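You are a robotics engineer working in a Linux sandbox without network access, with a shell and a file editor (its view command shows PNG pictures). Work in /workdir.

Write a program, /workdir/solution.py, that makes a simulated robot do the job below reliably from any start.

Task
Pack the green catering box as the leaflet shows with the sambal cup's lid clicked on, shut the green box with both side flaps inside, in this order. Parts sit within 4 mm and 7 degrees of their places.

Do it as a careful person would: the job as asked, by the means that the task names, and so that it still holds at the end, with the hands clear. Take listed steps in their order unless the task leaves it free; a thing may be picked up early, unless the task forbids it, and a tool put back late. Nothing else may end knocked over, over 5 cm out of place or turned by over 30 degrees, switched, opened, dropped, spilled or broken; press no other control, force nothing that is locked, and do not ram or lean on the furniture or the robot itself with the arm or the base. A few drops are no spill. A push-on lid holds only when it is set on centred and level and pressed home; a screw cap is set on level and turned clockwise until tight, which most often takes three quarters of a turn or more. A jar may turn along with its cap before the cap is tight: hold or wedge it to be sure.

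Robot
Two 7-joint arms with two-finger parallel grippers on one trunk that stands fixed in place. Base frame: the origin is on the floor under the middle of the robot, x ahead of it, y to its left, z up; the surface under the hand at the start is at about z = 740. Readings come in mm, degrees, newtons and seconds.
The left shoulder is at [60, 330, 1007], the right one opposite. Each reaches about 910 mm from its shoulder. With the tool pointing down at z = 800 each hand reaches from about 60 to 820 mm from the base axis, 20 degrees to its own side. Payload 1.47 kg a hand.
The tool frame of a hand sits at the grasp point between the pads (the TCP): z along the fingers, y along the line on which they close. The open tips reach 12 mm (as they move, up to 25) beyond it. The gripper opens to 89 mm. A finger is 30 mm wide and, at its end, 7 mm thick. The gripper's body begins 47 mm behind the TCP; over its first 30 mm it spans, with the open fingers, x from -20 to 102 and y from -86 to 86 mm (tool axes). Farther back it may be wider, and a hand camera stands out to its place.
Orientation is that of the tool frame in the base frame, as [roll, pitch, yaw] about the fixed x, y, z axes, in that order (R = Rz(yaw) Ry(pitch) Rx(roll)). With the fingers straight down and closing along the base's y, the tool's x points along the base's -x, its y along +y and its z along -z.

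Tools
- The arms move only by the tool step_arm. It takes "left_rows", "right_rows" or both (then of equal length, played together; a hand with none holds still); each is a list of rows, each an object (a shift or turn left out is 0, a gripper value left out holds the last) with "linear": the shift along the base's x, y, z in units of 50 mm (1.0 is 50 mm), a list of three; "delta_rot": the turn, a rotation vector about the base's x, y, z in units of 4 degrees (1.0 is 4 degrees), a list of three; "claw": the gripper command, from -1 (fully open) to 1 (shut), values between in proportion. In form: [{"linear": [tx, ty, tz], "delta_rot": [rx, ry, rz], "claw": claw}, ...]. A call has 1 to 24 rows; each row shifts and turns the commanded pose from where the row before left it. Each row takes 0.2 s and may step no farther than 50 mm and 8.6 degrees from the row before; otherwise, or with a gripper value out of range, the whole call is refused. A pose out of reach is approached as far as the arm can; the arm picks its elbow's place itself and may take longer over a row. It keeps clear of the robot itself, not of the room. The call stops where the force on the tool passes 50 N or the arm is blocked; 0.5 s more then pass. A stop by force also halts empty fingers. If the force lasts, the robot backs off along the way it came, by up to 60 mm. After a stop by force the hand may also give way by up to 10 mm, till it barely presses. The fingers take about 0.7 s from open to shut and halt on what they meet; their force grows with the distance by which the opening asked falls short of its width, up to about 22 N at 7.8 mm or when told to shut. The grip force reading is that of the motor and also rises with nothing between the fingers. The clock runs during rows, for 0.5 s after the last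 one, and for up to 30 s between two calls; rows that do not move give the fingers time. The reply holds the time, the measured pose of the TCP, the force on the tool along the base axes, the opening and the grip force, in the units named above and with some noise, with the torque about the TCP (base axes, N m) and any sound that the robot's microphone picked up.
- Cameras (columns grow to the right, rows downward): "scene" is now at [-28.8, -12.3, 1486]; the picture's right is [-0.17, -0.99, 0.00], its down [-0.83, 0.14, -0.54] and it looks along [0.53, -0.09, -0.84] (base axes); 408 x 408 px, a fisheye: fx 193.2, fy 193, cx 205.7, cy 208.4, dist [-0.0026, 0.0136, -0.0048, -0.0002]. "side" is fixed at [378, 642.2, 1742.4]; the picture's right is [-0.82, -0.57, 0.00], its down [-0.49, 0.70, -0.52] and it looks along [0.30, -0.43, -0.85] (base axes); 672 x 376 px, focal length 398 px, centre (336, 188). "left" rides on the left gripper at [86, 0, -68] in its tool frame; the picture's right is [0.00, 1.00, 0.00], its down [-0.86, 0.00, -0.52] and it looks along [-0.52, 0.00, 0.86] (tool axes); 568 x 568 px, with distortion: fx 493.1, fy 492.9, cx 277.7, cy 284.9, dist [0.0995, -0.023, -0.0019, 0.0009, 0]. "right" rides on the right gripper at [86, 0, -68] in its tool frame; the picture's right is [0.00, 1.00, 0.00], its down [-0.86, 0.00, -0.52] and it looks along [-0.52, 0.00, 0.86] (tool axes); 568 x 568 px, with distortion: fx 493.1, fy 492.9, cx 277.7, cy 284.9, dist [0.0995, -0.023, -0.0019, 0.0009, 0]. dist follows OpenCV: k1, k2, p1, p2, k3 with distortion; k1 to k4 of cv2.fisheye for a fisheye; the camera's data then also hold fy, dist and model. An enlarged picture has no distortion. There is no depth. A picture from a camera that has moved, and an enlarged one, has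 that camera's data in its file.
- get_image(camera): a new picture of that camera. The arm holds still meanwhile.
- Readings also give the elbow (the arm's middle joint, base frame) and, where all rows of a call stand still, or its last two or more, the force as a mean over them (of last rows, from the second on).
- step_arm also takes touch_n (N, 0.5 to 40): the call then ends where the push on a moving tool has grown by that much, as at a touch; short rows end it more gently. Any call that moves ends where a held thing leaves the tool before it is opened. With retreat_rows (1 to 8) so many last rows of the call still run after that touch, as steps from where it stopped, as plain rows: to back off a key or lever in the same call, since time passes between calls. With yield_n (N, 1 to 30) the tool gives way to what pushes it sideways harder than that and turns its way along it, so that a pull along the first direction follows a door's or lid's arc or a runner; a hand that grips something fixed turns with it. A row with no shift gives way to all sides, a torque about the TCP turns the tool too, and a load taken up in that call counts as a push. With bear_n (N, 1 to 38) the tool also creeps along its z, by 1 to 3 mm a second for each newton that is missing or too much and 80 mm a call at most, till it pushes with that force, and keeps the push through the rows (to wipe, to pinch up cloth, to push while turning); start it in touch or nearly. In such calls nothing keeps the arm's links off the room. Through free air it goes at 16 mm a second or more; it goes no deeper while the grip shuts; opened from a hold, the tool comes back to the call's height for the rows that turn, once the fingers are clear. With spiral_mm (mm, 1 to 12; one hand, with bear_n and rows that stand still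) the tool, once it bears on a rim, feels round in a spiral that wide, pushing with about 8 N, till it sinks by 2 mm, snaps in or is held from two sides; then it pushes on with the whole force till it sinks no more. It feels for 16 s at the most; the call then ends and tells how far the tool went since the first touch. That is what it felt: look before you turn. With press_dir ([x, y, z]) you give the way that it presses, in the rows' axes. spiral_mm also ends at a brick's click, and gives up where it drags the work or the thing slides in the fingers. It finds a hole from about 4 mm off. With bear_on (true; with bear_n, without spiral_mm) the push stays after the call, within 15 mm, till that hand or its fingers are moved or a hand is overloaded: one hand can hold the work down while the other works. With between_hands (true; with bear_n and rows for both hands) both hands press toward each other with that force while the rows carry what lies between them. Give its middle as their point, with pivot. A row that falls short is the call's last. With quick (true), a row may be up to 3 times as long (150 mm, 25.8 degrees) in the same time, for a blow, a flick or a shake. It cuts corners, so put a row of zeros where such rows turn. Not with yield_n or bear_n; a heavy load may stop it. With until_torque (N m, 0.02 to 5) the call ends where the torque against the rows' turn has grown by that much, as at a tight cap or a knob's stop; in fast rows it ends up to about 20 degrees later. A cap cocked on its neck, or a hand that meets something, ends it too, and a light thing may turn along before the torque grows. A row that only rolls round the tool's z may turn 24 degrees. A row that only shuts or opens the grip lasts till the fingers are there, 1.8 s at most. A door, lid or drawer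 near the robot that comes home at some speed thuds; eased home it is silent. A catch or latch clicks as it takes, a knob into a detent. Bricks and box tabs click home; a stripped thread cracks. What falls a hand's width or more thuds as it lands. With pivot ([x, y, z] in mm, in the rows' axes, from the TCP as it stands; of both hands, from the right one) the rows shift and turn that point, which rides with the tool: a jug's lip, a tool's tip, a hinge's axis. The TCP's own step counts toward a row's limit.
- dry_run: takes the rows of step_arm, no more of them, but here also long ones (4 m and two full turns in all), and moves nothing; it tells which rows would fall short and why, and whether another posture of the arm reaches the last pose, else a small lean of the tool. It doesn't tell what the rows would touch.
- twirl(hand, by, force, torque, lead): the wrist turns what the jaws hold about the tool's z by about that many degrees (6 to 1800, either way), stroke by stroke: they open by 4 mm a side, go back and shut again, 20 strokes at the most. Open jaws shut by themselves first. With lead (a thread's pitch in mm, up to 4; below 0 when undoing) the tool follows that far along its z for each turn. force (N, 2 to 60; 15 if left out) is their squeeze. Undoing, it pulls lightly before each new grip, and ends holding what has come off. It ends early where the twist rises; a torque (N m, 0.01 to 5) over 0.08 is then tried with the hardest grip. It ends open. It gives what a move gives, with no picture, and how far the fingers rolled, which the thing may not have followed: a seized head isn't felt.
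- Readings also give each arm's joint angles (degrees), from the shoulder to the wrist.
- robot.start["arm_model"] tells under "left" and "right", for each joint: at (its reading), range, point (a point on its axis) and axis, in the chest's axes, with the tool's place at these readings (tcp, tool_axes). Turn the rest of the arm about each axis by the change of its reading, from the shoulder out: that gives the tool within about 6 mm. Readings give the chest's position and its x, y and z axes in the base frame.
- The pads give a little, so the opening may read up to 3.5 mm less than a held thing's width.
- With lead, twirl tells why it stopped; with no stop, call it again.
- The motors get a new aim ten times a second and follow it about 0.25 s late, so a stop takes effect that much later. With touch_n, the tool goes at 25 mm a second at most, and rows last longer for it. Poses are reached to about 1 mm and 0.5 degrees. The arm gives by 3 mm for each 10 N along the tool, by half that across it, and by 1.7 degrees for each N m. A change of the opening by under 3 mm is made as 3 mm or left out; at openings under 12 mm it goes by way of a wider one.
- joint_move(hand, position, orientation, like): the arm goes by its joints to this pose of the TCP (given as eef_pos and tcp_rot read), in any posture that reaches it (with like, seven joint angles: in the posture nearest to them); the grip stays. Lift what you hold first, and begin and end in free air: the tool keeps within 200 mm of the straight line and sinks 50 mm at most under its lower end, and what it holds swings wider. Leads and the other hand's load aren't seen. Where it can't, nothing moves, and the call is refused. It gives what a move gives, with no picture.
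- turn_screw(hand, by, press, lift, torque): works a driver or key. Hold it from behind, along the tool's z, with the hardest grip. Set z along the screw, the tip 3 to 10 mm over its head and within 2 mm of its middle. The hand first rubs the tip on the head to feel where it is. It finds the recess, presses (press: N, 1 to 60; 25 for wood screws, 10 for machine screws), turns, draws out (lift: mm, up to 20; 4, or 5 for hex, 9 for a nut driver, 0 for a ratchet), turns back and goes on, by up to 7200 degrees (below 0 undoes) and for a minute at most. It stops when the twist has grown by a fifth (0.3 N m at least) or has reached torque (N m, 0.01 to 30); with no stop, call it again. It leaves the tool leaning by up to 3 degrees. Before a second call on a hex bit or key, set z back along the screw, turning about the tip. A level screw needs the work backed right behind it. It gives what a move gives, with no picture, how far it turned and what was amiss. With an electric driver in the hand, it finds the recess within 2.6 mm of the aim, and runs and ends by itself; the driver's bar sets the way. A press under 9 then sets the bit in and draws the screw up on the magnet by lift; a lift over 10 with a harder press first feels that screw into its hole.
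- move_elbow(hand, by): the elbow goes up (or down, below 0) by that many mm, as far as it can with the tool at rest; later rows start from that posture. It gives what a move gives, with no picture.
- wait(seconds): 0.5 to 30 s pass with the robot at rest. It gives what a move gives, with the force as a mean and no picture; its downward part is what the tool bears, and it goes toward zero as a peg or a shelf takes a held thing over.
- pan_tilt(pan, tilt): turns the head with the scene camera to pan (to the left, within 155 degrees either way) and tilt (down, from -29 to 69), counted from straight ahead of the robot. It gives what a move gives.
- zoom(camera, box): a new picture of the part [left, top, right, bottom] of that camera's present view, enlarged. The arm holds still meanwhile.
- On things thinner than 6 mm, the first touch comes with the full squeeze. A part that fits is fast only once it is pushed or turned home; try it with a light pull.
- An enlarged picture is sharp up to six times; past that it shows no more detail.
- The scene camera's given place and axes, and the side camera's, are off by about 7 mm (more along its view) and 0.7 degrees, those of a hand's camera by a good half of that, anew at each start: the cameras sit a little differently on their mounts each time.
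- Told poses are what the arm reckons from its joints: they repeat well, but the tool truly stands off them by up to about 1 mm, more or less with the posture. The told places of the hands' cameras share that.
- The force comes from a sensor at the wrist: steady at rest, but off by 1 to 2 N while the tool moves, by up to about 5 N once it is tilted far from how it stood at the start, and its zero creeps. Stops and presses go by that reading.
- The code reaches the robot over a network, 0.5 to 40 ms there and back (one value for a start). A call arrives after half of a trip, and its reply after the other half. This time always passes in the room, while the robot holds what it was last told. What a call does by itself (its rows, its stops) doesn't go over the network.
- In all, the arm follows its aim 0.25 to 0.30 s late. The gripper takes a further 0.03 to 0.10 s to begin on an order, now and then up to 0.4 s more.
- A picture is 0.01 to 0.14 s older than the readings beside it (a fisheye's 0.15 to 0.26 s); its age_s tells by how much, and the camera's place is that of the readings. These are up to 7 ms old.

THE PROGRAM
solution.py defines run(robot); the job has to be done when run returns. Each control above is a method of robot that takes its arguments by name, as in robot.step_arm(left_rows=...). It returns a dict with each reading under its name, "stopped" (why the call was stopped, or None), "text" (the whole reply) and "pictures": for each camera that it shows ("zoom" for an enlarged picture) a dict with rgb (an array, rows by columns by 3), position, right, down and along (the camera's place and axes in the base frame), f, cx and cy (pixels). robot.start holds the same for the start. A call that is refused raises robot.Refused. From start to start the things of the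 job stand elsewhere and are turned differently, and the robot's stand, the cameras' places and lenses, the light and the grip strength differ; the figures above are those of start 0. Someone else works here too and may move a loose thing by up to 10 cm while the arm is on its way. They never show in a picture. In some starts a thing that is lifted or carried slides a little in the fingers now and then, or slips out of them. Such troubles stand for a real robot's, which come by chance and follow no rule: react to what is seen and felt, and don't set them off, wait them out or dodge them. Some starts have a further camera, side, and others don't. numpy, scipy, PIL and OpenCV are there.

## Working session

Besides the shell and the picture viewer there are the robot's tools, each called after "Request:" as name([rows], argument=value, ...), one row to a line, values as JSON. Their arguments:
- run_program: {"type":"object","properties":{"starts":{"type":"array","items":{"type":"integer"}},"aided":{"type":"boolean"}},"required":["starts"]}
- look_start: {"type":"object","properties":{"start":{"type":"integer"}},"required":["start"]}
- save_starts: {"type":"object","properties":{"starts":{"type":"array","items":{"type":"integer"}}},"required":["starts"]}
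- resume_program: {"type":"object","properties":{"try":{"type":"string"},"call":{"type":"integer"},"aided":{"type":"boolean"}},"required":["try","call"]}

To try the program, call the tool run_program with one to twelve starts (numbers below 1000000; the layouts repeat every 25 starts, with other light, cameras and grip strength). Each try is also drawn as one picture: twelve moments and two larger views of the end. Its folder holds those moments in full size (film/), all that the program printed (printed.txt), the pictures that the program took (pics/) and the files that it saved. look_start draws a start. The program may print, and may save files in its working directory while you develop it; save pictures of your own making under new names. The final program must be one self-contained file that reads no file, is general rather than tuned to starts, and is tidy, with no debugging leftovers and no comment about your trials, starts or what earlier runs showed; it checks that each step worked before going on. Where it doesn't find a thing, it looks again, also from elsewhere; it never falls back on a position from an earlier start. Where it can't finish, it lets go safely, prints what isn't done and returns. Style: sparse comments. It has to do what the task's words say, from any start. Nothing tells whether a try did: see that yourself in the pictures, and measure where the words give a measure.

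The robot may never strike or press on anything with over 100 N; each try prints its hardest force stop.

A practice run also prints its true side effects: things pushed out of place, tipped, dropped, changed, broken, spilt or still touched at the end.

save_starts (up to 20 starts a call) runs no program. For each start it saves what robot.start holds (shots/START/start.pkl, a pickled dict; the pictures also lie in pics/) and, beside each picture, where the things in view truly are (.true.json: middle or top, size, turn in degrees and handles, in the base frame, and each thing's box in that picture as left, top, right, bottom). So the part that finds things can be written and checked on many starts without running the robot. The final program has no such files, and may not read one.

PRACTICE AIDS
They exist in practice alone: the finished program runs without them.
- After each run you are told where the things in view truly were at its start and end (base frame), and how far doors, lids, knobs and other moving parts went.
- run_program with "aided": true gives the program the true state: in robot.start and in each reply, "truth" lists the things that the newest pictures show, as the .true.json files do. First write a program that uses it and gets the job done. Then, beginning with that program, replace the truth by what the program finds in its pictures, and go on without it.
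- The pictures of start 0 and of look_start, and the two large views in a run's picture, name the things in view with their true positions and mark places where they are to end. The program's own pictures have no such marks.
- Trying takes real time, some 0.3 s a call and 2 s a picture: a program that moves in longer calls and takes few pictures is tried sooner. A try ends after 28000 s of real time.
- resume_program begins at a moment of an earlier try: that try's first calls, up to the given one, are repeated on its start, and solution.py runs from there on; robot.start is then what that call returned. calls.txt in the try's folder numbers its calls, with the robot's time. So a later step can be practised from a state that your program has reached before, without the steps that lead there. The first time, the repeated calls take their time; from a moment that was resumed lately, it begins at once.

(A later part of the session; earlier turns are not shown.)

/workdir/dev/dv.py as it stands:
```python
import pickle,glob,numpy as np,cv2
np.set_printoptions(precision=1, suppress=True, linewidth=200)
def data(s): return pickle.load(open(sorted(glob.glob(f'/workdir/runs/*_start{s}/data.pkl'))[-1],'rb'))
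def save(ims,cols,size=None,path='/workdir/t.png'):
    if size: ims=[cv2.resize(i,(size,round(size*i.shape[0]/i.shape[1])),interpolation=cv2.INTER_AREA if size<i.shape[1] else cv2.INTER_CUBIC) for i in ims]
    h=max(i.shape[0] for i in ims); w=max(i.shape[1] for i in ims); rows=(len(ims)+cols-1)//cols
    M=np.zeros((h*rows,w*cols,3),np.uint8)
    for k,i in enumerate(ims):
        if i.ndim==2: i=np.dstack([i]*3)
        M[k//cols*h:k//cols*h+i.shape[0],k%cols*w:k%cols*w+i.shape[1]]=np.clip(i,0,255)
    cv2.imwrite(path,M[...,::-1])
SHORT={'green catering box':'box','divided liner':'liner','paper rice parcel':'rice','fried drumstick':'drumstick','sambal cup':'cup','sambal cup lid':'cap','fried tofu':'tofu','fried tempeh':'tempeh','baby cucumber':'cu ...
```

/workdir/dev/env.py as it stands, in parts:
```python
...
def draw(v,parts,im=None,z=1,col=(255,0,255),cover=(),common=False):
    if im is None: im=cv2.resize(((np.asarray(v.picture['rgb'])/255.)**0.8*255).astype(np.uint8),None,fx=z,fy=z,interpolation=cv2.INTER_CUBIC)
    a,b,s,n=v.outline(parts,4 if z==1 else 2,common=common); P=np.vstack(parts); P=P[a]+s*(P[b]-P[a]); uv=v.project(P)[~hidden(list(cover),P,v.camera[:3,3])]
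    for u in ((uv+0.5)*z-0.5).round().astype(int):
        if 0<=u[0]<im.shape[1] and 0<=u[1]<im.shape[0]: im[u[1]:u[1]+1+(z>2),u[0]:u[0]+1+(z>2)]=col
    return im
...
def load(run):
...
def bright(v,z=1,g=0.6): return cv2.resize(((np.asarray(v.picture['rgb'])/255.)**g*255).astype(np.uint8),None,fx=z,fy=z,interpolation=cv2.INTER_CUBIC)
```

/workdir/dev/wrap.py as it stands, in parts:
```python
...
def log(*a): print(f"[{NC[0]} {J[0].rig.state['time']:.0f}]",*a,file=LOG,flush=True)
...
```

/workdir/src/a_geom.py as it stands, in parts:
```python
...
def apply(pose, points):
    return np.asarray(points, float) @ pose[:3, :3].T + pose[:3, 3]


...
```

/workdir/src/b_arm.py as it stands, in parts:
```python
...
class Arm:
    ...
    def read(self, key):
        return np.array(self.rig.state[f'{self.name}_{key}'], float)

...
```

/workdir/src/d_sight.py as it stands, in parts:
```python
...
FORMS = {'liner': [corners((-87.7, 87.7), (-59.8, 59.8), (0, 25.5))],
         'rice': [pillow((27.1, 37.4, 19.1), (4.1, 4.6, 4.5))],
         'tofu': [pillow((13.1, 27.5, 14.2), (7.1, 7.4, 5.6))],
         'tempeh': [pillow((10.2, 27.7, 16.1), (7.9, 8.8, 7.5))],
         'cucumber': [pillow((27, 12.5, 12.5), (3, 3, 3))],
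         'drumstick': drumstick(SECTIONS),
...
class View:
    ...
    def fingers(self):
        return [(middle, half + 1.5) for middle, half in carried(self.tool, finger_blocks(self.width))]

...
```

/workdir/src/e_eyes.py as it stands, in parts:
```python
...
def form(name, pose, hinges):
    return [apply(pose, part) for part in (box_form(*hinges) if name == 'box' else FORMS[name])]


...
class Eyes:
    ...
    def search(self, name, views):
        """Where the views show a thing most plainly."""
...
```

View /workdir/t.png

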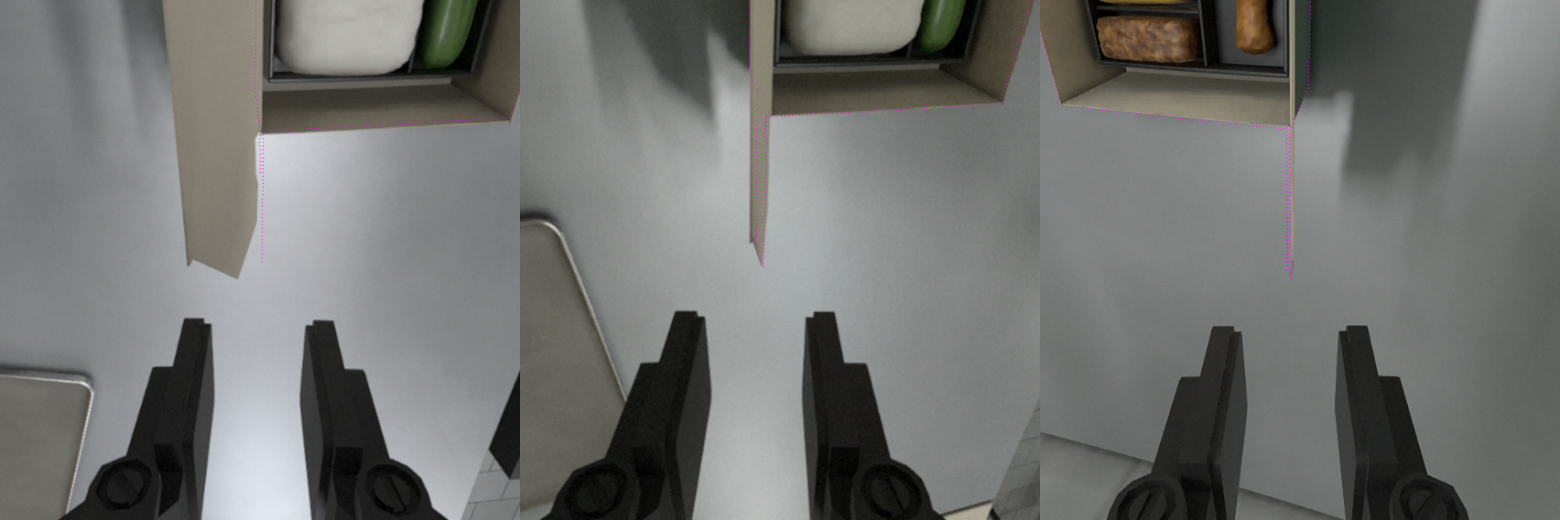

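```bash
cd /workdir && grep "mounts\|fit box\|fit liner" runs/036_start16/log.txt | cut -c1-170 | head -42; for s in 2 5 7 9 10 11 12 13 14 15 19; do grep "mounts" runs/036_start$s/log.txt | tail -1 | cut -c1-170; done
```

```text
[18 22]   mounts [-0.5 -2.  -3.1  3.7  1.4 -5.9] [ 3.7  4.  -1.5  0.8 -1.2 -4.2] 
[18 22]   mounts [-0.7 -2.1 -3.   4.2  0.5 -7. ] [ 4.   4.3 -1.6  1.9  0.2 -3.5] err [-1.3  2.8 -0.5] -0.1
[18 22]   mounts [-0.6 -2.1 -3.   4.3  0.5 -7. ] [ 4.   4.3 -1.6  2.1  0.4 -3.5] err [-1.3  2.7 -0.5] -0.1
[21 44]   fit box [8] 0.96 moved 1.3 err [-1.1  1.5 -0.5] -0.1 [104.6   0.7   0.5]
[24 49]   fit box [9, 8] 0.80 moved 1.8 err [-0.9 -0.4 -0.5] -0.1 [105.5  -1.3  -1.8]
[61 101]   fit box [14, 15, 16, 17, 18, 19] 0.70 moved 3.5 err [ 1.5 -0.5 -0.5] -0.0 [106.1   0.3  -0.6]
[61 101]   fit liner [0, 1, 2, 3, 4, 5, 6, 7] 0.95 moved 0.2 err [-2.8 -0.2  0. ] -0.4 
[61 101]   mounts [-0.7 -1.9 -3.1  4.   2.1 -7.2] [ 3.7  4.3 -1.7  1.1  0.5 -4.2] err [ 1.6 -0.1 -0.5] -0.1
[63 104]   fit liner [20] 0.93 moved 2.0 err [-0.4 -2.5  0. ] -0.5 
[66 108]   fit liner [21] 0.93 moved 1.1 err [ 0.2 -1.6  0. ] -0.4 
[76 121]   fit box [24] 0.78 moved 2.3 err [ 2.8 -2.1 -0.5] -0.0 [105.8  -0.3   1.5]
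[91 137]   fit box [27, 28] 0.90 moved 0.5 err [ 2.  -0.  -0.5] -0.1 [103.6   0.3   1.3]
[91 137]   fit liner [27, 28] 0.70 moved 0.5 err [ 1.4 -0.3 -0. ] -0.4 
[115 170]   fit liner [33] 0.77 moved 0.4 err [ 1.2  0.  -0. ] -0.3 
[117 172]   fit liner [34] 0.70 moved 0.4 err [ 1.2  0.5 -0. ] -0.6 
[131 186]   fit box [37, 38] 0.91 moved 0.8 err [ 1.6 -0.  -0.5] -0.1 [103.5   0.3   0.8]
[131 186]   fit liner [37, 38] 0.70 moved 1.5 err [ 1.7 -0.7 -0. ] 0.2 
[152 215]   fit box [39, 40] 0.73 moved 1.1 err [ 2.7  0.3 -0.5] -0.1 [98.4 -0.1  0.3]
[152 215]   fit liner [39, 40] 0.65 moved 0.9 err [ 2.8 -1.2 -0. ] 0.4 
[173 241]   fit liner [45] 0.83 moved 3.1 err [-0.2 -0.6 -0. ] 0.3 
[175 243]   fit liner [46] 0.78 moved 0.4 err [-0.4 -1.  -0. ] 0.3 
[187 257]   fit box [49, 50] 0.91 moved 2.5 err [ 1.8 -0.  -0.5] -0.1 [103.   -0.1   0.9]
[187 257]   fit liner [49, 50] 0.65 moved 1.0 err [ 1.6 -0.6 -0. ] 0.2 
[209 286]   fit box [51, 52] 0.71 moved 0.8 err [ 2.5  0.4 -0.5] -0.1 [97.9 -0.7  0.3]
[209 286]   fit liner [51, 52] 0.66 moved 1.0 err [ 2.4 -1.2 -0. ] 0.7 
[232 317]   fit liner [56] 0.72 moved 1.7 err [ 0.9 -0.4 -0. ] 0.2 
[234 318]   fit liner [57] 0.62 moved 0.0 err [ 0.9 -0.5 -0. ] 0.4 
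[248 333]   fit box [60, 61] 0.69 moved 1.8 err [ 2.6  0.6 -0.5] -0.1 [97.5 -0.6 -0.1]
[248 333]   fit liner [60, 61] 0.64 moved 0.2 err [ 2.6 -1.2 -0. ] 0.7 
[267 367]   fit liner [65] 0.70 moved 1.1 err [ 1.8 -0.4 -0. ] 0.1 
[269 368]   fit liner [66] 0.57 moved 0.1 err [ 1.8 -0.3 -0. ] 0.4 
[318 410]   fit box [69, 70] 0.72 moved 1.2 err [ 3.6  0.6 -0.5] -0.1 [98.5 -0.3 -0.5]
[318 410]   fit liner [69, 70] 0.63 moved 0.3 err [ 2.6 -0.9 -0. ] 0.6 
[338 434]   fit box [71, 72] 0.72 moved 0.3 err [ 3.4  0.7 -0.5] -0.1 [98.6 -0.5  0.1]
[338 434]   fit liner [71, 72] 0.63 moved 0.0 err [ 2.3 -0.7 -0. ] 0.6 
[354 464]   fit liner [77] 0.66 moved 0.6 err [ 2.  -1.2 -0. ] 0.0 
[356 466]   fit liner [78] 0.66 moved 0.7 err [ 2.  -1.9 -0. ] 0.5 
[371 490]   fit box [81, 82] 0.73 moved 1.3 err [ 3.5  0.8 -0.5] -0.1 [98.2 -0.5 -0.4]
[371 490]   fit liner [81, 82] 0.57 moved 0.2 err [ 2.5 -0.7 -0. ] 0.7 
[393 515]   fit box [83, 84] 0.71 moved 0.2 err [ 3.3  0.9 -0.5] -0.1 [97.6 -0.6  0. ]
[393 515]   fit liner [83, 84] 0.57 moved 0.2 err [ 2.4 -0.8 -0. ] 0.8 
[413 542]   fit liner [89] 0.61 moved 3.1 err [-0.7 -1.3 -0. ] 0.3 
[60 98]   mounts [-0.  -0.3 -3.8 -2.1  2.   2.1] [ 3.1 -2.4 -1.2  5.9 -1.7  0.1] err [ 1.7  0.5 -0.5] 0.5
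[88 130]   mounts [ 2.6  3.5 -1.4 -3.2  2.1 -6.1] [ 1.1  2.8 -5.7 -1.5 -0.8  0.6] err [ 0.8  0.4 -0.5] -0.1
[57 86]   mounts [ 1.7 -2.8  2.  -0.2  0.1  0.2] [ 0.4 -4.6 -0.3 -3.  -1.7 -0.3] err [-0.4  1.3 -0.5] -0.2
[60 99]   mounts [ 3.2  0.4 -7.4  1.4  2.8 -3.1] [ 3.1  1.4  3.8  5.2 -1.1 -2. ] err [-0.   0.3 -0.5] -0.1
[62 91]   mounts [ 0.6 -0.8  2.5 -3.4 -2.6 -1.8] [-0.1  0.1 -4.8  2.6 -1.7  3.8] err [ 0.5  0.2 -0.5] 0.4
[61 98]   mounts [ 3.6  1.  -6.1 -2.9  0.   0.2] [-1.6  3.8  1.4 -5.6 -3.5 -0.4] err [ 1.  -1.2 -0.5] 0.1
[60 96]   mounts [-2.4 -5.6  1.2 -3.5 -4.2  2.1] [-1.9  4.4  1.6  1.1  5.1 -1.8] err [ 1.   0.  -0.5] -0.1
[53 88]   mounts [-0.6  1.6 -5.2 -0.4  1.3  1.3] [ 2.6  1.9  0.5  4.9  4.9 -3.3] err [ 0.7 -1.2 -0.5] 0.4
[86 150]   mounts [ -0.2  -0.3 -13.6  -3.4   0.2   0.8] [-0.8  1.9 -7.8 -1.  -3.5  1. ] err [-0.7  0.3 -0.5] 0.3
[56 88]   mounts [ 1.5 -0.7 -1.8 -3.4 -0.3  3. ] [ 1.5  1.9  1.9 -1.2  0.6  1.8] err [-0.2  1.  -0.5] 0.1
[60 98]   mounts [ 5.   1.4  4.2  1.9 -0.1 -2.8] [ 1.3 -4.1 -0.9 -0.7 -3.3  3.6] err [ 0.4  0.1 -0.5] -0.2
```

```bash
cd /workdir && python3 - <<'E'
exec(open('/workdir/dev/env.py').read())
ims=[]
for r,ii in (('036_start16',(39,40,111)),('036_start5',())):
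    rig,V=load(r)
    if not ii:
        import re
        L=[l for l in open(f'/workdir/runs/{r}/log.txt') if 'fit liner' in l]
        bad=[l for l in L if float(re.search(r'\] (\d\.\d\d) moved',l)[1])<0.5][:3]; print(*[b[:100] for b in bad],sep='')
        ii=[int(x) for x in re.search(r'liner \[([\d, ]*)\]',[b for b in bad if ',' in b][0])[1].split(',')]; ii+=[ii[-1]+2]
    for i in ii:
        v=V[i]; v.arm.mount=v.s['mount']; im=draw(v,form('box',v.T['box'],(97-v.s['truth']['box lid']['now'],0,0)),bright(v,1,0.7),cover=v.fingers()); ims.append(draw(v,[apply(v.T['liner'],FORMS['liner'][0][1::2])],im,col=(0,255,255)))
save(ims,3,520)
E
```

```text
[88 130]   fit liner [0, 1, 2, 3, 4, 5, 6, 7] 0.01 moved 0.3 err [-0.1  0.2 -0. ] -0.0 
[598 738]   fit liner [119, 120] 0.48 moved 0.8 err [-0.2 -0.8 -0. ] 0.5 
[604 750]   fit liner [121, 122] 0.47 moved 0.7 err [-0.3 -0.5 -0. ] 0.7 
```

View /workdir/t.png

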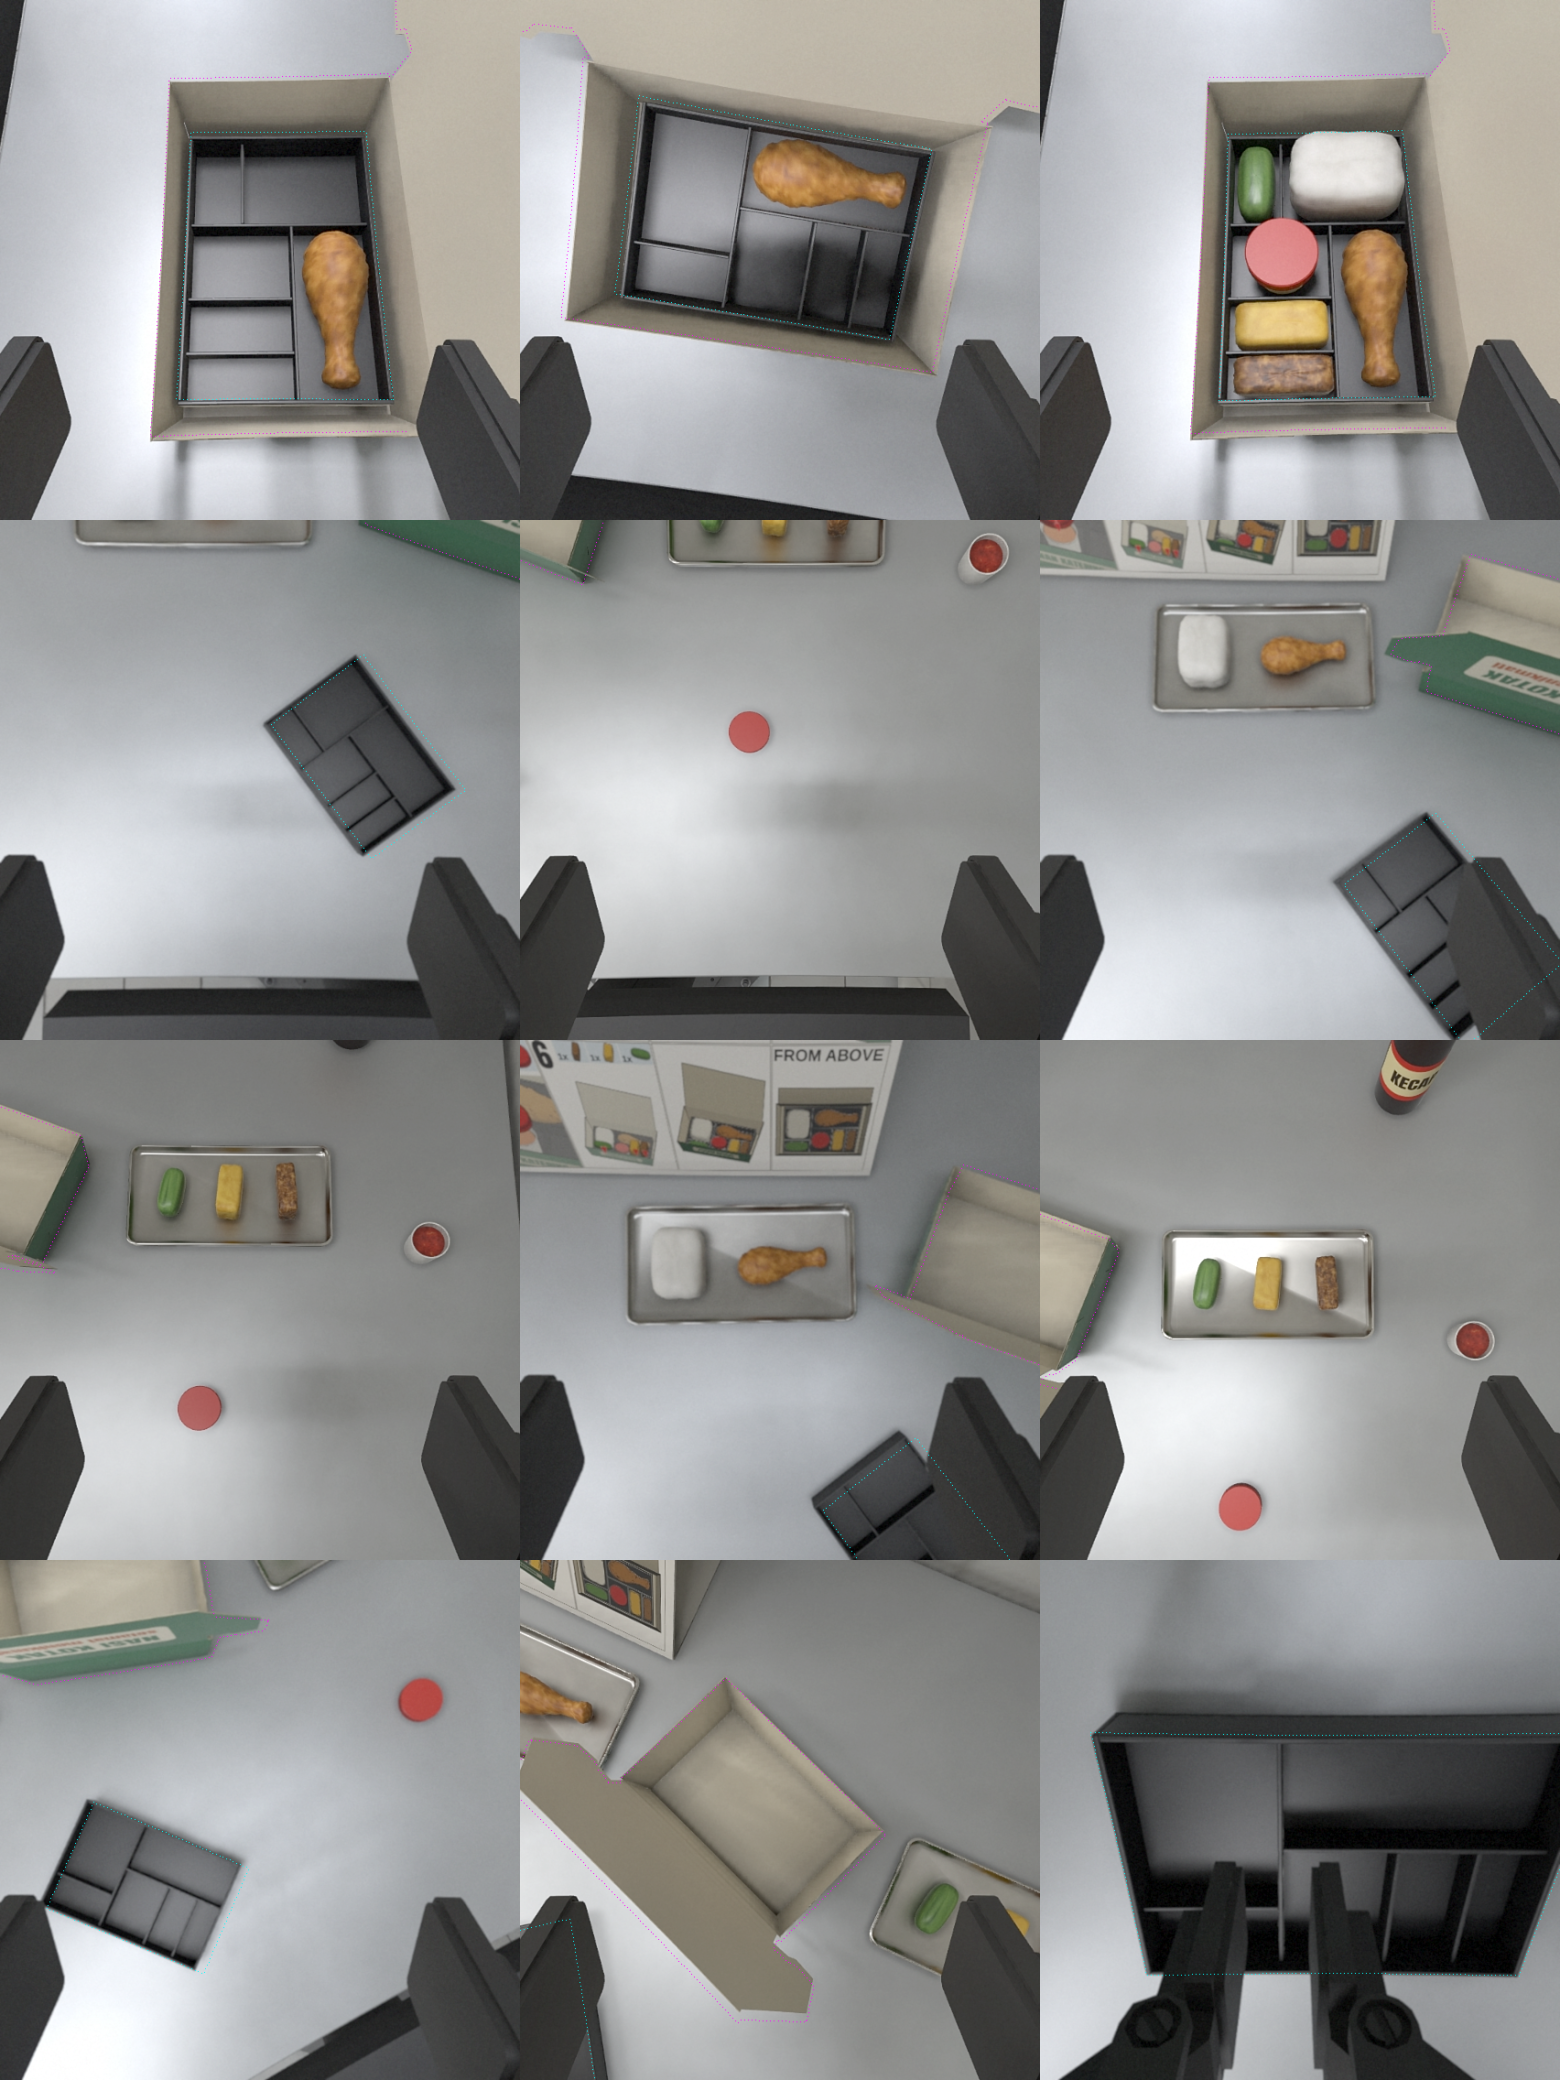

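```bash
cd /workdir && grep -H "SLIP\|MOVED" runs/036_start*/log.txt | sed 's/runs.036_start//; s/.log.txt//; s/  */ /g' | cut -c1-200; echo; grep -A14 "\] click" runs/036_start11/log.txt | cut -c1-170 | head -30;  grep "click" runs/036_start11/trace.txt | sed 's/\[-\?[0-9]*, [-0-9, ]*\]//g' | cut -c1-120 | tail -32
```

```text
10:[33 56] MOVED box [661.0, -78.0, 770.0] -> [660.0, -77.0, 842.0] 94.0 1 set_box/bring
10:[69 105] MOVED liner [422.0, -104.0, 753.0] -> [405.0, -131.0, 753.0] 33.0 0 pack/take
10:[70 106] MOVED liner [405.0, -131.0, 753.0] -> [374.0, -183.0, 753.0] 34.0 0 pack/take
10:[104 168] MOVED liner [373.0, -181.0, 753.0] -> [373.0, -181.0, 825.0] 34.0 0 pack/bring
10:[155 230] MOVED drumstick [670.0, 216.0, 760.0] -> [669.0, 216.0, 828.0] -54.0 0 pack/bring
10:[226 315] MOVED rice [617.0, 315.0, 764.0] -> [617.0, 314.0, 832.0] -62.0 0 pack/bring
10:[262 362] MOVED cup [500.0, -404.0, 755.0] -> [500.0, -404.0, 827.0] -93.0 0 pack/bring
10:[318 434] MOVED cap [522.0, -245.0, 745.0] -> [523.0, -245.0, 818.0] -10.0 0 pack/bring
10:[436 553] MOVED tofu [716.0, -380.0, 758.0] -> [715.0, -380.0, 826.0] -75.0 0 pack/bring
10:[498 628] MOVED tempeh [736.0, -439.0, 760.0] -> [736.0, -439.0, 828.0] -67.0 0 pack/bring
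10:[529 666] MOVED cucumber [695.0, -318.0, 756.0] -> [694.0, -318.0, 824.0] 8.0 0 pack/bring
11:[33 59] MOVED box [560.0, 5.0, 769.0] -> [560.0, 5.0, 840.0] -17.0 0 set_box/bring
11:[75 117] MOVED liner [484.0, 232.0, 753.0] -> [483.0, 231.0, 825.0] -106.0 0 pack/bring
11:[160 223] MOVED drumstick [752.0, 211.0, 760.0] -> [751.0, 211.0, 828.0] -73.0 0 pack/bring
11:[197 266] MOVED rice [735.0, 319.0, 764.0] -> [735.0, 320.0, 832.0] -81.0 0 pack/bring
11:[271 364] MOVED cup [450.0, -207.0, 755.0] -> [450.0, -207.0, 827.0] 14.0 0 pack/bring
11:[313 421] MOVED cap [772.0, -16.0, 745.0] -> [771.0, -16.0, 816.0] -176.0 0 pack/bring
11:[353 461] MOVED cup [473.0, -34.0, 758.0] -> [469.0, -42.0, 759.0] 53.0 2 pack/put/click
11:[354 462] MOVED cup [469.0, -42.0, 759.0] -> [473.0, -32.0, 768.0] 53.0 2 pack/put/click
11:[355 463] MOVED cup [473.0, -32.0, 768.0] -> [472.0, -33.0, 827.0] 54.0 2 recover
11:[356 464] MOVED cup [472.0, -33.0, 827.0] -> [473.0, -32.0, 812.0] 54.0 2 recover/bring
11:[357 470] MOVED cup [473.0, -32.0, 812.0] -> [723.0, -184.0, 813.0] 140.0 3 recover/bring
11:[358 473] MOVED cup [723.0, -184.0, 813.0] -> [779.0, -15.0, 812.0] 153.0 3 recover/bring
11:[360 474] MOVED cup [779.0, -15.0, 812.0] -> [779.0, -13.0, 762.0] 153.0 2 recover/bring
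12:[32 55] MOVED box [617.0, -30.0, 769.0] -> [617.0, -30.0, 840.0] 84.0 0 set_box/bring
12:[74 114] MOVED liner [476.0, 332.0, 753.0] -> [476.0, 331.0, 826.0] 107.0 0 pack/bring
12:[113 165] MOVED drumstick [739.0, 220.0, 760.0] -> [739.0, 220.0, 827.0] -79.0 0 pack/bring
12:[170 238] MOVED rice [734.0, 330.0, 764.0] -> [733.0, 330.0, 831.0] -87.0 0 pack/bring
12:[228 310] MOVED cup [459.0, -221.0, 755.0] -> [459.0, -221.0, 827.0] 49.0 0 pack/bring
12:[263 351] MOVED cap [594.0, -369.0, 745.0] -> [593.0, -369.0, 817.0] -163.0 0 pack/bring
12:[405 487] MOVED cap [594.0, -371.0, 745.0] -> [594.0, -371.0, 817.0] -163.0 0 pack/bring
12:[550 625] MOVED cap [595.0, -373.0, 745.0] -> [594.0, -373.0, 816.0] -164.0 0 pack/bring
12:[554 629] SLIP cap ['pack', 'bring'] from [ 593.4 -373.9 740. ] at [ 445.4 -192.8 812.1] lies [513.0, -208.0, 745.0] -15.0 tilt 180 [740.0, 750.0] box [466.8 -1.7]
12:[581 664] MOVED cap [513.0, -210.0, 745.0] -> [512.0, -210.0, 817.0] -15.0 180 pack/bring
12:[729 804] MOVED cap [513.0, -213.0, 745.0] -> [513.0, -213.0, 817.0] -15.0 180 pack/bring
12:[873 942] MOVED cap [513.0, -215.0, 745.0] -> [513.0, -216.0, 817.0] -14.0 180 pack/bring
13:[30 58] MOVED box [449.0, 10.0, 769.0] -> [449.0, 10.0, 841.0] -10.0 0 set_box/bring
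13:[68 109] MOVED liner [459.0, 241.0, 753.0] -> [459.0, 242.0, 824.0] -102.0 0 pack/bring
13:[101 146] MOVED drumstick [666.0, 175.0, 760.0] -> [665.0, 175.0, 827.0] -95.0 0 pack/bring
13:[135 183] MOVED rice [690.0, 281.0, 764.0] -> [690.0, 281.0, 832.0] -103.0 0 pack/set_aside/bring
14:[35 66] SLIP box ['set_box', 'bring'] from [586.1 -89.8 740. ] at [586.9 -89.4 813. ] lies [590.0, -91.0, 769.0] 123.0 tilt 0 [740.0, 797.0] box [586.9 -89.4]
14:[58 110] MOVED box [591.0, -91.0, 769.0] -> [591.0, -91.0, 842.0] 124.0 0 set_box/bring
14:[100 168] MOVED liner [439.0, 261.0, 753.0] -> [439.0, 261.0, 826.0] -87.0 0 pack/bring
14:[134 212] MOVED drumstick [703.0, 148.0, 760.0] -> [702.0, 148.0, 827.0] -84.0 0 pack/bring
14:[169 254] MOVED rice [707.0, 258.0, 764.0] -> [707.0, 258.0, 831.0] -92.0 0 pack/bring
14:[175 261] SLIP rice ['pack', 'bring'] from [706.1 258.9 744. ] at [451.2 98.3 812.8] lies [482.0, 110.0, 760.0] 166.0 tilt 0 [740.0, 780.0] box [433.9 -35.2]
15:[30 52] MOVED box [495.0, -37.0, 770.0] -> [495.0, -38.0, 842.0] -119.0 1 set_box/bring
15:[70 105] MOVED liner [517.0, 257.0, 753.0] -> [517.0, 257.0, 825.0] 33.0 0 pack/bring
15:[105 151] MOVED drumstick [737.0, 289.0, 760.0] -> [737.0, 289.0, 827.0] -78.0 0 pack/bring
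15:[159 218] MOVED rice [731.0, 399.0, 764.0] -> [731.0, 400.0, 832.0] -86.0 0 pack/bring
15:[215 289] MOVED cup [367.0, -262.0, 755.0] -> [366.0, -262.0, 826.0] 60.0 0 pack/bring
15:[246 326] MOVED cap [503.0, -387.0, 745.0] -> [504.0, -386.0, 817.0] 175.0 0 pack/bring
15:[360 446] MOVED tofu [844.0, -127.0, 758.0] -> [843.0, -127.0, 826.0] -73.0 0 pack/bring
15:[437 536] MOVED tempeh [865.0, -186.0, 760.0] -> [866.0, -186.0, 827.0] -65.0 0 pack/bring
15:[501 621] MOVED cucumber [820.0, -65.0, 756.0] -> [820.0, -65.0, 825.0] 10.0 1 pack/bring
16:[33 58] MOVED box [647.0, 54.0, 769.0] -> [647.0, 55.0, 840.0] 124.0 0 set_box/bring
16:[72 114] MOVED liner [394.0, 181.0, 753.0] -> [394.0, 181.0, 826.0] 58.0 0 pack/bring
16:[109 161] MOVED drumstick [677.0, 301.0, 760.0] -> [677.0, 301.0, 827.0] -99.0 0 pack/bring
16:[167 232] MOVED rice [710.0, 405.0, 764.0] -> [710.0, 405.0, 831.0] -107.0 0 pack/bring
16:[227 307] MOVED cup [645.0, -409.0, 755.0] -> [645.0, -409.0, 827.0] 141.0 0 pack/bring
16:[262 358] MOVED cap [566.0, -228.0, 745.0] -> [566.0, -228.0, 817.0] -168.0 0 pack/bring
16:[350 452] MOVED tofu [706.0, -208.0, 758.0] -> [706.0, -208.0, 825.0] -94.0 0 pack/bring
16:[408 534] MOVED tempeh [706.0, -270.0, 760.0] -> [706.0, -270.0, 828.0] -86.0 0 pack/bring
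16:[485 623] MOVED cucumber [706.0, -142.0, 756.0] -> [706.0, -143.0, 824.0] -10.0 0 pack/bring
19:[33 62] MOVED box [478.0, 37.0, 769.0] -> [477.0, 37.0, 841.0] 48.0 0 set_box/bring
19:[75 119] MOVED liner [442.0, 409.0, 753.0] -> [441.0, 409.0, 826.0] 127.0 1 pack/bring
19:[109 166] MOVED drumstick [733.0, 256.0, 760.0] -> [733.0, 257.0, 828.0] -75.0 0 pack/bring
19:[115 170] SLIP drumstick ['pack', 'bring'] from [733.6 256.3 744. ] at [537.4 230.1 812.4] lies [602.0, 275.0, 756.0] -41.0 tilt 0 [740.0, 772.0] box [496.8 -0.5]
19:[131 199] MOVED drumstick [602.0, 275.0, 756.0] -> [612.0, 220.0, 756.0] -38.0 0 pack/take
19:[132 201] MOVED drumstick [612.0, 220.0, 756.0] -> [614.0, 207.0, 756.0] -37.0 0 pack/take
19:[165 249] MOVED drumstick [614.0, 206.0, 756.0] -> [614.0, 206.0, 827.0] -37.0 0 pack/bring
19:[217 313] MOVED rice [721.0, 365.0, 764.0] -> [720.0, 365.0, 831.0] -83.0 0 pack/bring
19:[291 410] MOVED cup [724.0, 127.0, 755.0] -> [724.0, 127.0, 827.0] -161.0 0 pack/bring
19:[325 455] MOVED cap [488.0, -196.0, 745.0] -> [488.0, -196.0, 817.0] -22.0 0 pack/bring
19:[383 515] MOVED tofu [788.0, -85.0, 758.0] -> [788.0, -85.0, 826.0] -86.0 0 pack/bring
19:[482 642] MOVED tempeh [796.0, -148.0, 760.0] -> [796.0, -149.0, 828.0] -78.0 0 pack/bring
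19:[518 692] MOVED cucumber [780.0, -21.0, 756.0] -> [780.0, -21.0, 825.0] -3.0 0 pack/bring
2:[33 64] MOVED box [413.0, 94.0, 769.0] -> [412.0, 94.0, 841.0] 40.0 0 set_box/bring
2:[75 119] MOVED liner [544.0, 385.0, 753.0] -> [544.0, 384.0, 825.0] -62.0 0 pack/bring
2:[139 197] MOVED drumstick [735.0, 243.0, 760.0] -> [734.0, 243.0, 828.0] -82.0 0 pack/bring
2:[145 203] SLIP drumstick ['pack', 'bring'] from [734.7 242.9 744. ] at [467.8 106.8 812.6] lies [453.0, 165.0, 752.0] -83.0 tilt 146 [718.0, 787.0] box [402.6 -2.3]
2:[172 243] MOVED drumstick [454.0, 165.0, 753.0] -> [445.0, 163.0, 752.0] -75.0 166 pack/bring
2:[176 244] SLIP drumstick ['pack', 'bring'] from [456.2 163.6 744.5] at [455.9 162.8 811.4] lies [445.0, 163.0, 752.0] -75.0 tilt 167 [724.0, 780.0] box [402.3 -0.6]
2:[202 286] MOVED drumstick [446.0, 162.0, 752.0] -> [446.0, 163.0, 819.0] -76.0 167 pack/bring
2:[241 327] MOVED rice [736.0, 354.0, 764.0] -> [736.0, 354.0, 831.0] -91.0 0 pack/bring
2:[328 448] MOVED cup [536.0, -85.0, 755.0] -> [524.0, -131.0, 755.0] 150.0 0 pack/bring
2:[331 450] SLIP cup ['pack', 'bring'] from [538.5 -85.2 740. ] at [539.1 -85.1 811. ] lies [524.0, -131.0, 755.0] 150.0 tilt 0 [740.0, 770.0] box [401.8 -0.2]
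2:[366 492] MOVED cup [523.0, -133.0, 755.0] -> [523.0, -133.0, 827.0] 150.0 0 pack/bring
2:[401 536] MOVED cap [636.0, 94.0, 745.0] -> [636.0, 94.0, 817.0] -65.0 0 pack/bring
2:[484 635] MOVED tofu [640.0, -288.0, 758.0] -> [640.0, -288.0, 771.0] -100.0 0 pack/bring
2:[548 726] MOVED tempeh [633.0, -350.0, 760.0] -> [633.0, -350.0, 829.0] -93.0 0 pack/bring
2:[609 796] MOVED cucumber [647.0, -222.0, 756.0] -> [648.0, -222.0, 824.0] -17.0 0 pack/bring
5:[33 58] MOVED liner [444.0, 131.0, 753.0] -> [444.0, 131.0, 826.0] -143.0 0 set_box/set_aside/bring
5:[58 84] MOVED box [719.0, 19.0, 770.0] -> [719.0, 19.0, 842.0] 71.0 1 set_box/bring
5:[103 149] MOVED liner [362.0, 238.0, 753.0] -> [362.0, 238.0, 825.0] -136.0 0 pack/bring
5:[162 221] MOVED drumstick [731.0, 263.0, 760.0] -> [730.0, 263.0, 828.0] -80.0 0 pack/bring
5:[220 296] MOVED rice [729.0, 373.0, 764.0] -> [729.0, 373.0, 831.0] -89.0 0 pack/bring
5:[280 368] MOVED cup [644.0, -470.0, 755.0] -> [644.0, -470.0, 826.0] -64.0 0 pack/bring
5:[315 410] MOVED cap [470.0, -227.0, 745.0] -> [469.0, -227.0, 817.0] -62.0 0 pack/bring
5:[414 515] MOVED tofu [706.0, -258.0, 758.0] -> [706.0, -257.0, 825.0] -93.0 0 pack/bring
5:[492 611] MOVED tempeh [706.0, -319.0, 760.0] -> [706.0, -320.0, 828.0] -86.0 0 pack/bring
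5:[535 662] MOVED cucumber [706.0, -191.0, 756.0] -> [705.0, -191.0, 824.0] -10.0 0 pack/bring
7:[30 56] MOVED box [571.0, 21.0, 769.0] -> [571.0, 21.0, 841.0] -91.0 0 set_box/bring
7:[72 108] MOVED liner [423.0, 341.0, 753.0] -> [423.0, 341.0, 825.0] -163.0 0 pack/bring
7:[108 165] MOVED drumstick [719.0, 266.0, 760.0] -> [718.0, 266.0, 827.0] -81.0 0 pack/bring
7:[144 207] MOVED rice [718.0, 376.0, 764.0] -> [718.0, 376.0, 832.0] -89.0 0 pack/bring
7:[152 217] SLIP rice ['pack', 'bring'] from [718. 376.4 744. ] at [454. 132.9 811.3] lies [448.0, 147.0, 760.0] 91.0 tilt 0 [740.0, 780.0] box [434.7 -1.1]
9:[33 59] MOVED box [513.0, -25.0, 769.0] -> [513.0, -24.0, 840.0] 26.0 0 set_box/bring
9:[77 117] SLIP liner ['pack', 'bring'] from [457.4 225.5 740. ] at [457. 225.8 812.2] lies [457.0, 224.0, 753.0] -151.0 tilt 0 [740.0, 766.0] box [433.3 -34. ]
9:[100 149] MOVED liner [456.0, 224.0, 753.0] -> [457.0, 224.0, 826.0] -151.0 0 pack/bring
9:[169 245] MOVED drumstick [731.0, 260.0, 760.0] -> [731.0, 260.0, 828.0] -80.0 0 pack/bring
9:[273 378] MOVED rice [727.0, 371.0, 764.0] -> [725.0, 371.0, 830.0] -88.0 0 pack/bring
9:[309 428] MOVED cup [768.0, -42.0, 755.0] -> [768.0, -42.0, 826.0] 76.0 0 pack/bring
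9:[354 484] MOVED cap [471.0, -265.0, 745.0] -> [470.0, -265.0, 817.0] 83.0 0 pack/bring
9:[481 626] MOVED tofu [650.0, -272.0, 758.0] -> [649.0, -272.0, 826.0] -96.0 0 pack/bring
9:[487 631] SLIP tofu ['pack', 'bring'] from [ 651.7 -272.3 744. ] at [ 410.3 -109.7 811.8] lies [411.0, -165.0, 754.0] -93.0 tilt 0 [740.0, 769.0] box [434.7 -34.1]

[320 434] click right
[326 439]   creep 1 True 5 [ 0.6  0.3 -4.2] [-0.2 -0.2  1.8] 
[352 459]   creep 1.5 True 21 [ 0.9  1.5 -7.4] [ 3.4  6.9 34.1] 
[353 461]   MOVED cup [473.0, -34.0, 758.0] -> [469.0, -42.0, 759.0] 53.0 2 pack/put/click
[353 461] STOP step_arm stopped in row 1 (right hand): the held thing left the tool; the commanded pose is now the measured one l[-6,-18,0,102,13,96,85] r[40,26,2,115,-28
[354 462]   MOVED cup [469.0, -42.0, 759.0] -> [473.0, -32.0, 768.0] 53.0 2 pack/put/click
[354 462]   creep -2 True 2 [0.3 0.6 0.7] [ 0.  -0.1 -0.1] 
[354 462] TROUBLE in click the cap does not click
[354 462] TROUBLE in put the cap does not click
[354 462] TROUBLE in pack the cap does not click
[354 462] recover
[355 463]   MOVED cup [473.0, -32.0, 768.0] -> [472.0, -33.0, 827.0] 54.0 2 recover
[355 463] bring right
[356 464]   MOVED cup [472.0, -33.0, 827.0] -> [473.0, -32.0, 812.0] 54.0 2 recover/bring
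[357 470]   MOVED cup [473.0, -32.0, 812.0] -> [723.0, -184.0, 813.0] 140.0 3 recover/bring
323 put/click step_ 1 0.8s r [474.4 -34.9 809. ]  w44.3 g20.9 F[0.4 0.6 0.8]
324 put/click step_ 1 0.7s r [473.2 -34.6 807.5]  w44.3 g20.7 F[0.8 0.7 0.6]
325 put/click step_ 1 0.8s r [473.3 -34.7 806.3]  w44.3 g20.9 F[0.5 0.6 0.6]
326 put/click step_ 1 0.7s r [474.1 -34.3 806.1]  w44.3 g21.1 F[0.1 0.6 2.3]
327 put/click step_ 3 1.2s r [470.9 -31.3 806.5]  w44.3 g21.2 F[0.6 0.8 0.6]
328 put/click step_ 1 0.8s r [470.9 -30.2 807.6]  w44.3 g21.0 F[0.3 0.4 0.7]
329 put/click step_ 1 0.8s r [471.2 -31.2 807.9]  w44.3 g21.0 F[0.5 0.7 0.8]
330 put/click step_ 1 0.7s r [471.3 -31.3 807.9]  w44.3 g20.4 F[0.5 0.7 0.6]
331 put/click step_ 1 0.8s r [471.3 -30.2 804.1]  w44.3 g20.8 F[0.6 0.8 1.6]
332 put/click step_ 1 0.7s r [471.4 -30.  803.9]  w44.3 g20.5 F[0.1 0.2 4.4]
333 put/click step_ 1 0.8s r [471.6 -30.  803.8]  w44.3 g21.1 F[-0.4  0.8  6.3]
334 put/click step_ 1 0.7s r [471.3 -29.9 803.1]  w44.3 g20.9 F[-0.4  0.3  8.1]
335 put/click step_ 1 0.8s r [471.  -30.1 802.1]  w44.3 g21.4 F[-0.7  0.8  8.4]
336 put/click step_ 1 0.7s r [471.1 -29.9 801.2]  w44.3 g21.2 F[-2.   0.5  9.9]
337 put/click step_ 1 0.8s r [471.4 -29.7 800.8]  w44.3 g21.2 F[-1.5  0.  12.2]
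338 put/click step_ 1 0.7s r [471.4 -29.9 800.7]  w44.3 g20.9 F[-2.3  0.  14.2]
339 put/click step_ 1 0.8s r [471.8 -29.7 800.6]  w44.3 g21.5 F[-2.6 -0.3 15.8]
340 put/click step_ 1 0.7s r [471.8 -29.5 800.7]  w44.3 g20.9 F[-0.8  0.8 17.7]
341 put/click step_ 1 0.8s r [471.9 -29.7 800.4]  w44.3 g20.5 F[-1.   1.3 19.3]
342 put/click step_ 1 0.7s r [471.8 -29.8 800.5]  w44.3 g20.5 F[-0.8  0.8 21.1]
343 put/click step_ 1 0.8s r [471.8 -29.8 800.4]  w44.3 g20.8 F[-0.4  0.1 23.7]
344 put/click step_ 1 0.7s r [471.9 -29.7 800.4]  w44.3 g20.8 F[ 1.2  1.4 24.6]
345 put/click step_ 1 0.8s r [472.  -29.2 800.3]  w44.3 g20.9 F[ 0.5  1.3 27.1]
346 put/click step_ 1 0.7s r [471.7 -29.5 800.2]  w44.3 g20.9 F[ 0.4  1.9 29.6]
347 put/click step_ 1 0.8s r [471.7 -29.2 800.2]  w44.3 g20.8 F[-0.1  1.7 32.4]
348 put/click step_ 1 0.7s r [471.6 -29.2 800.1]  w44.3 g20.5 F[ 0.5  2.2 33.4]
349 put/click step_ 1 0.8s r [471.9 -28.9 798.9]  w44.3 g20.9 F[ 1.   3.1 33. ]
350 put/click step_ 1 0.9s r [472.2 -28.4 797.6]  w45.0 g21.9 F[ 4.4  6.  31.9]
351 put/click step_ 1 0.8s r [472.  -28.4 797.1]  w45.0 g21.6 F[ 3.6  7.3 32.8]
352 put/click step_ 1 0.7s r [472.2 -28.7 796.7]  w45.0 g21.7 F[ 3.7  7.7 34.6]
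353 put/click step_ 1 1.8s r [469.7 -36.8 787.4]  w44.0 g12.1 F[0.  0.6 4.2]
354 put/click step_ 1 1.3s r [472.5 -28.1 797.4]  w43.1 g20.9 F[0.3 0.7 0.4]
```

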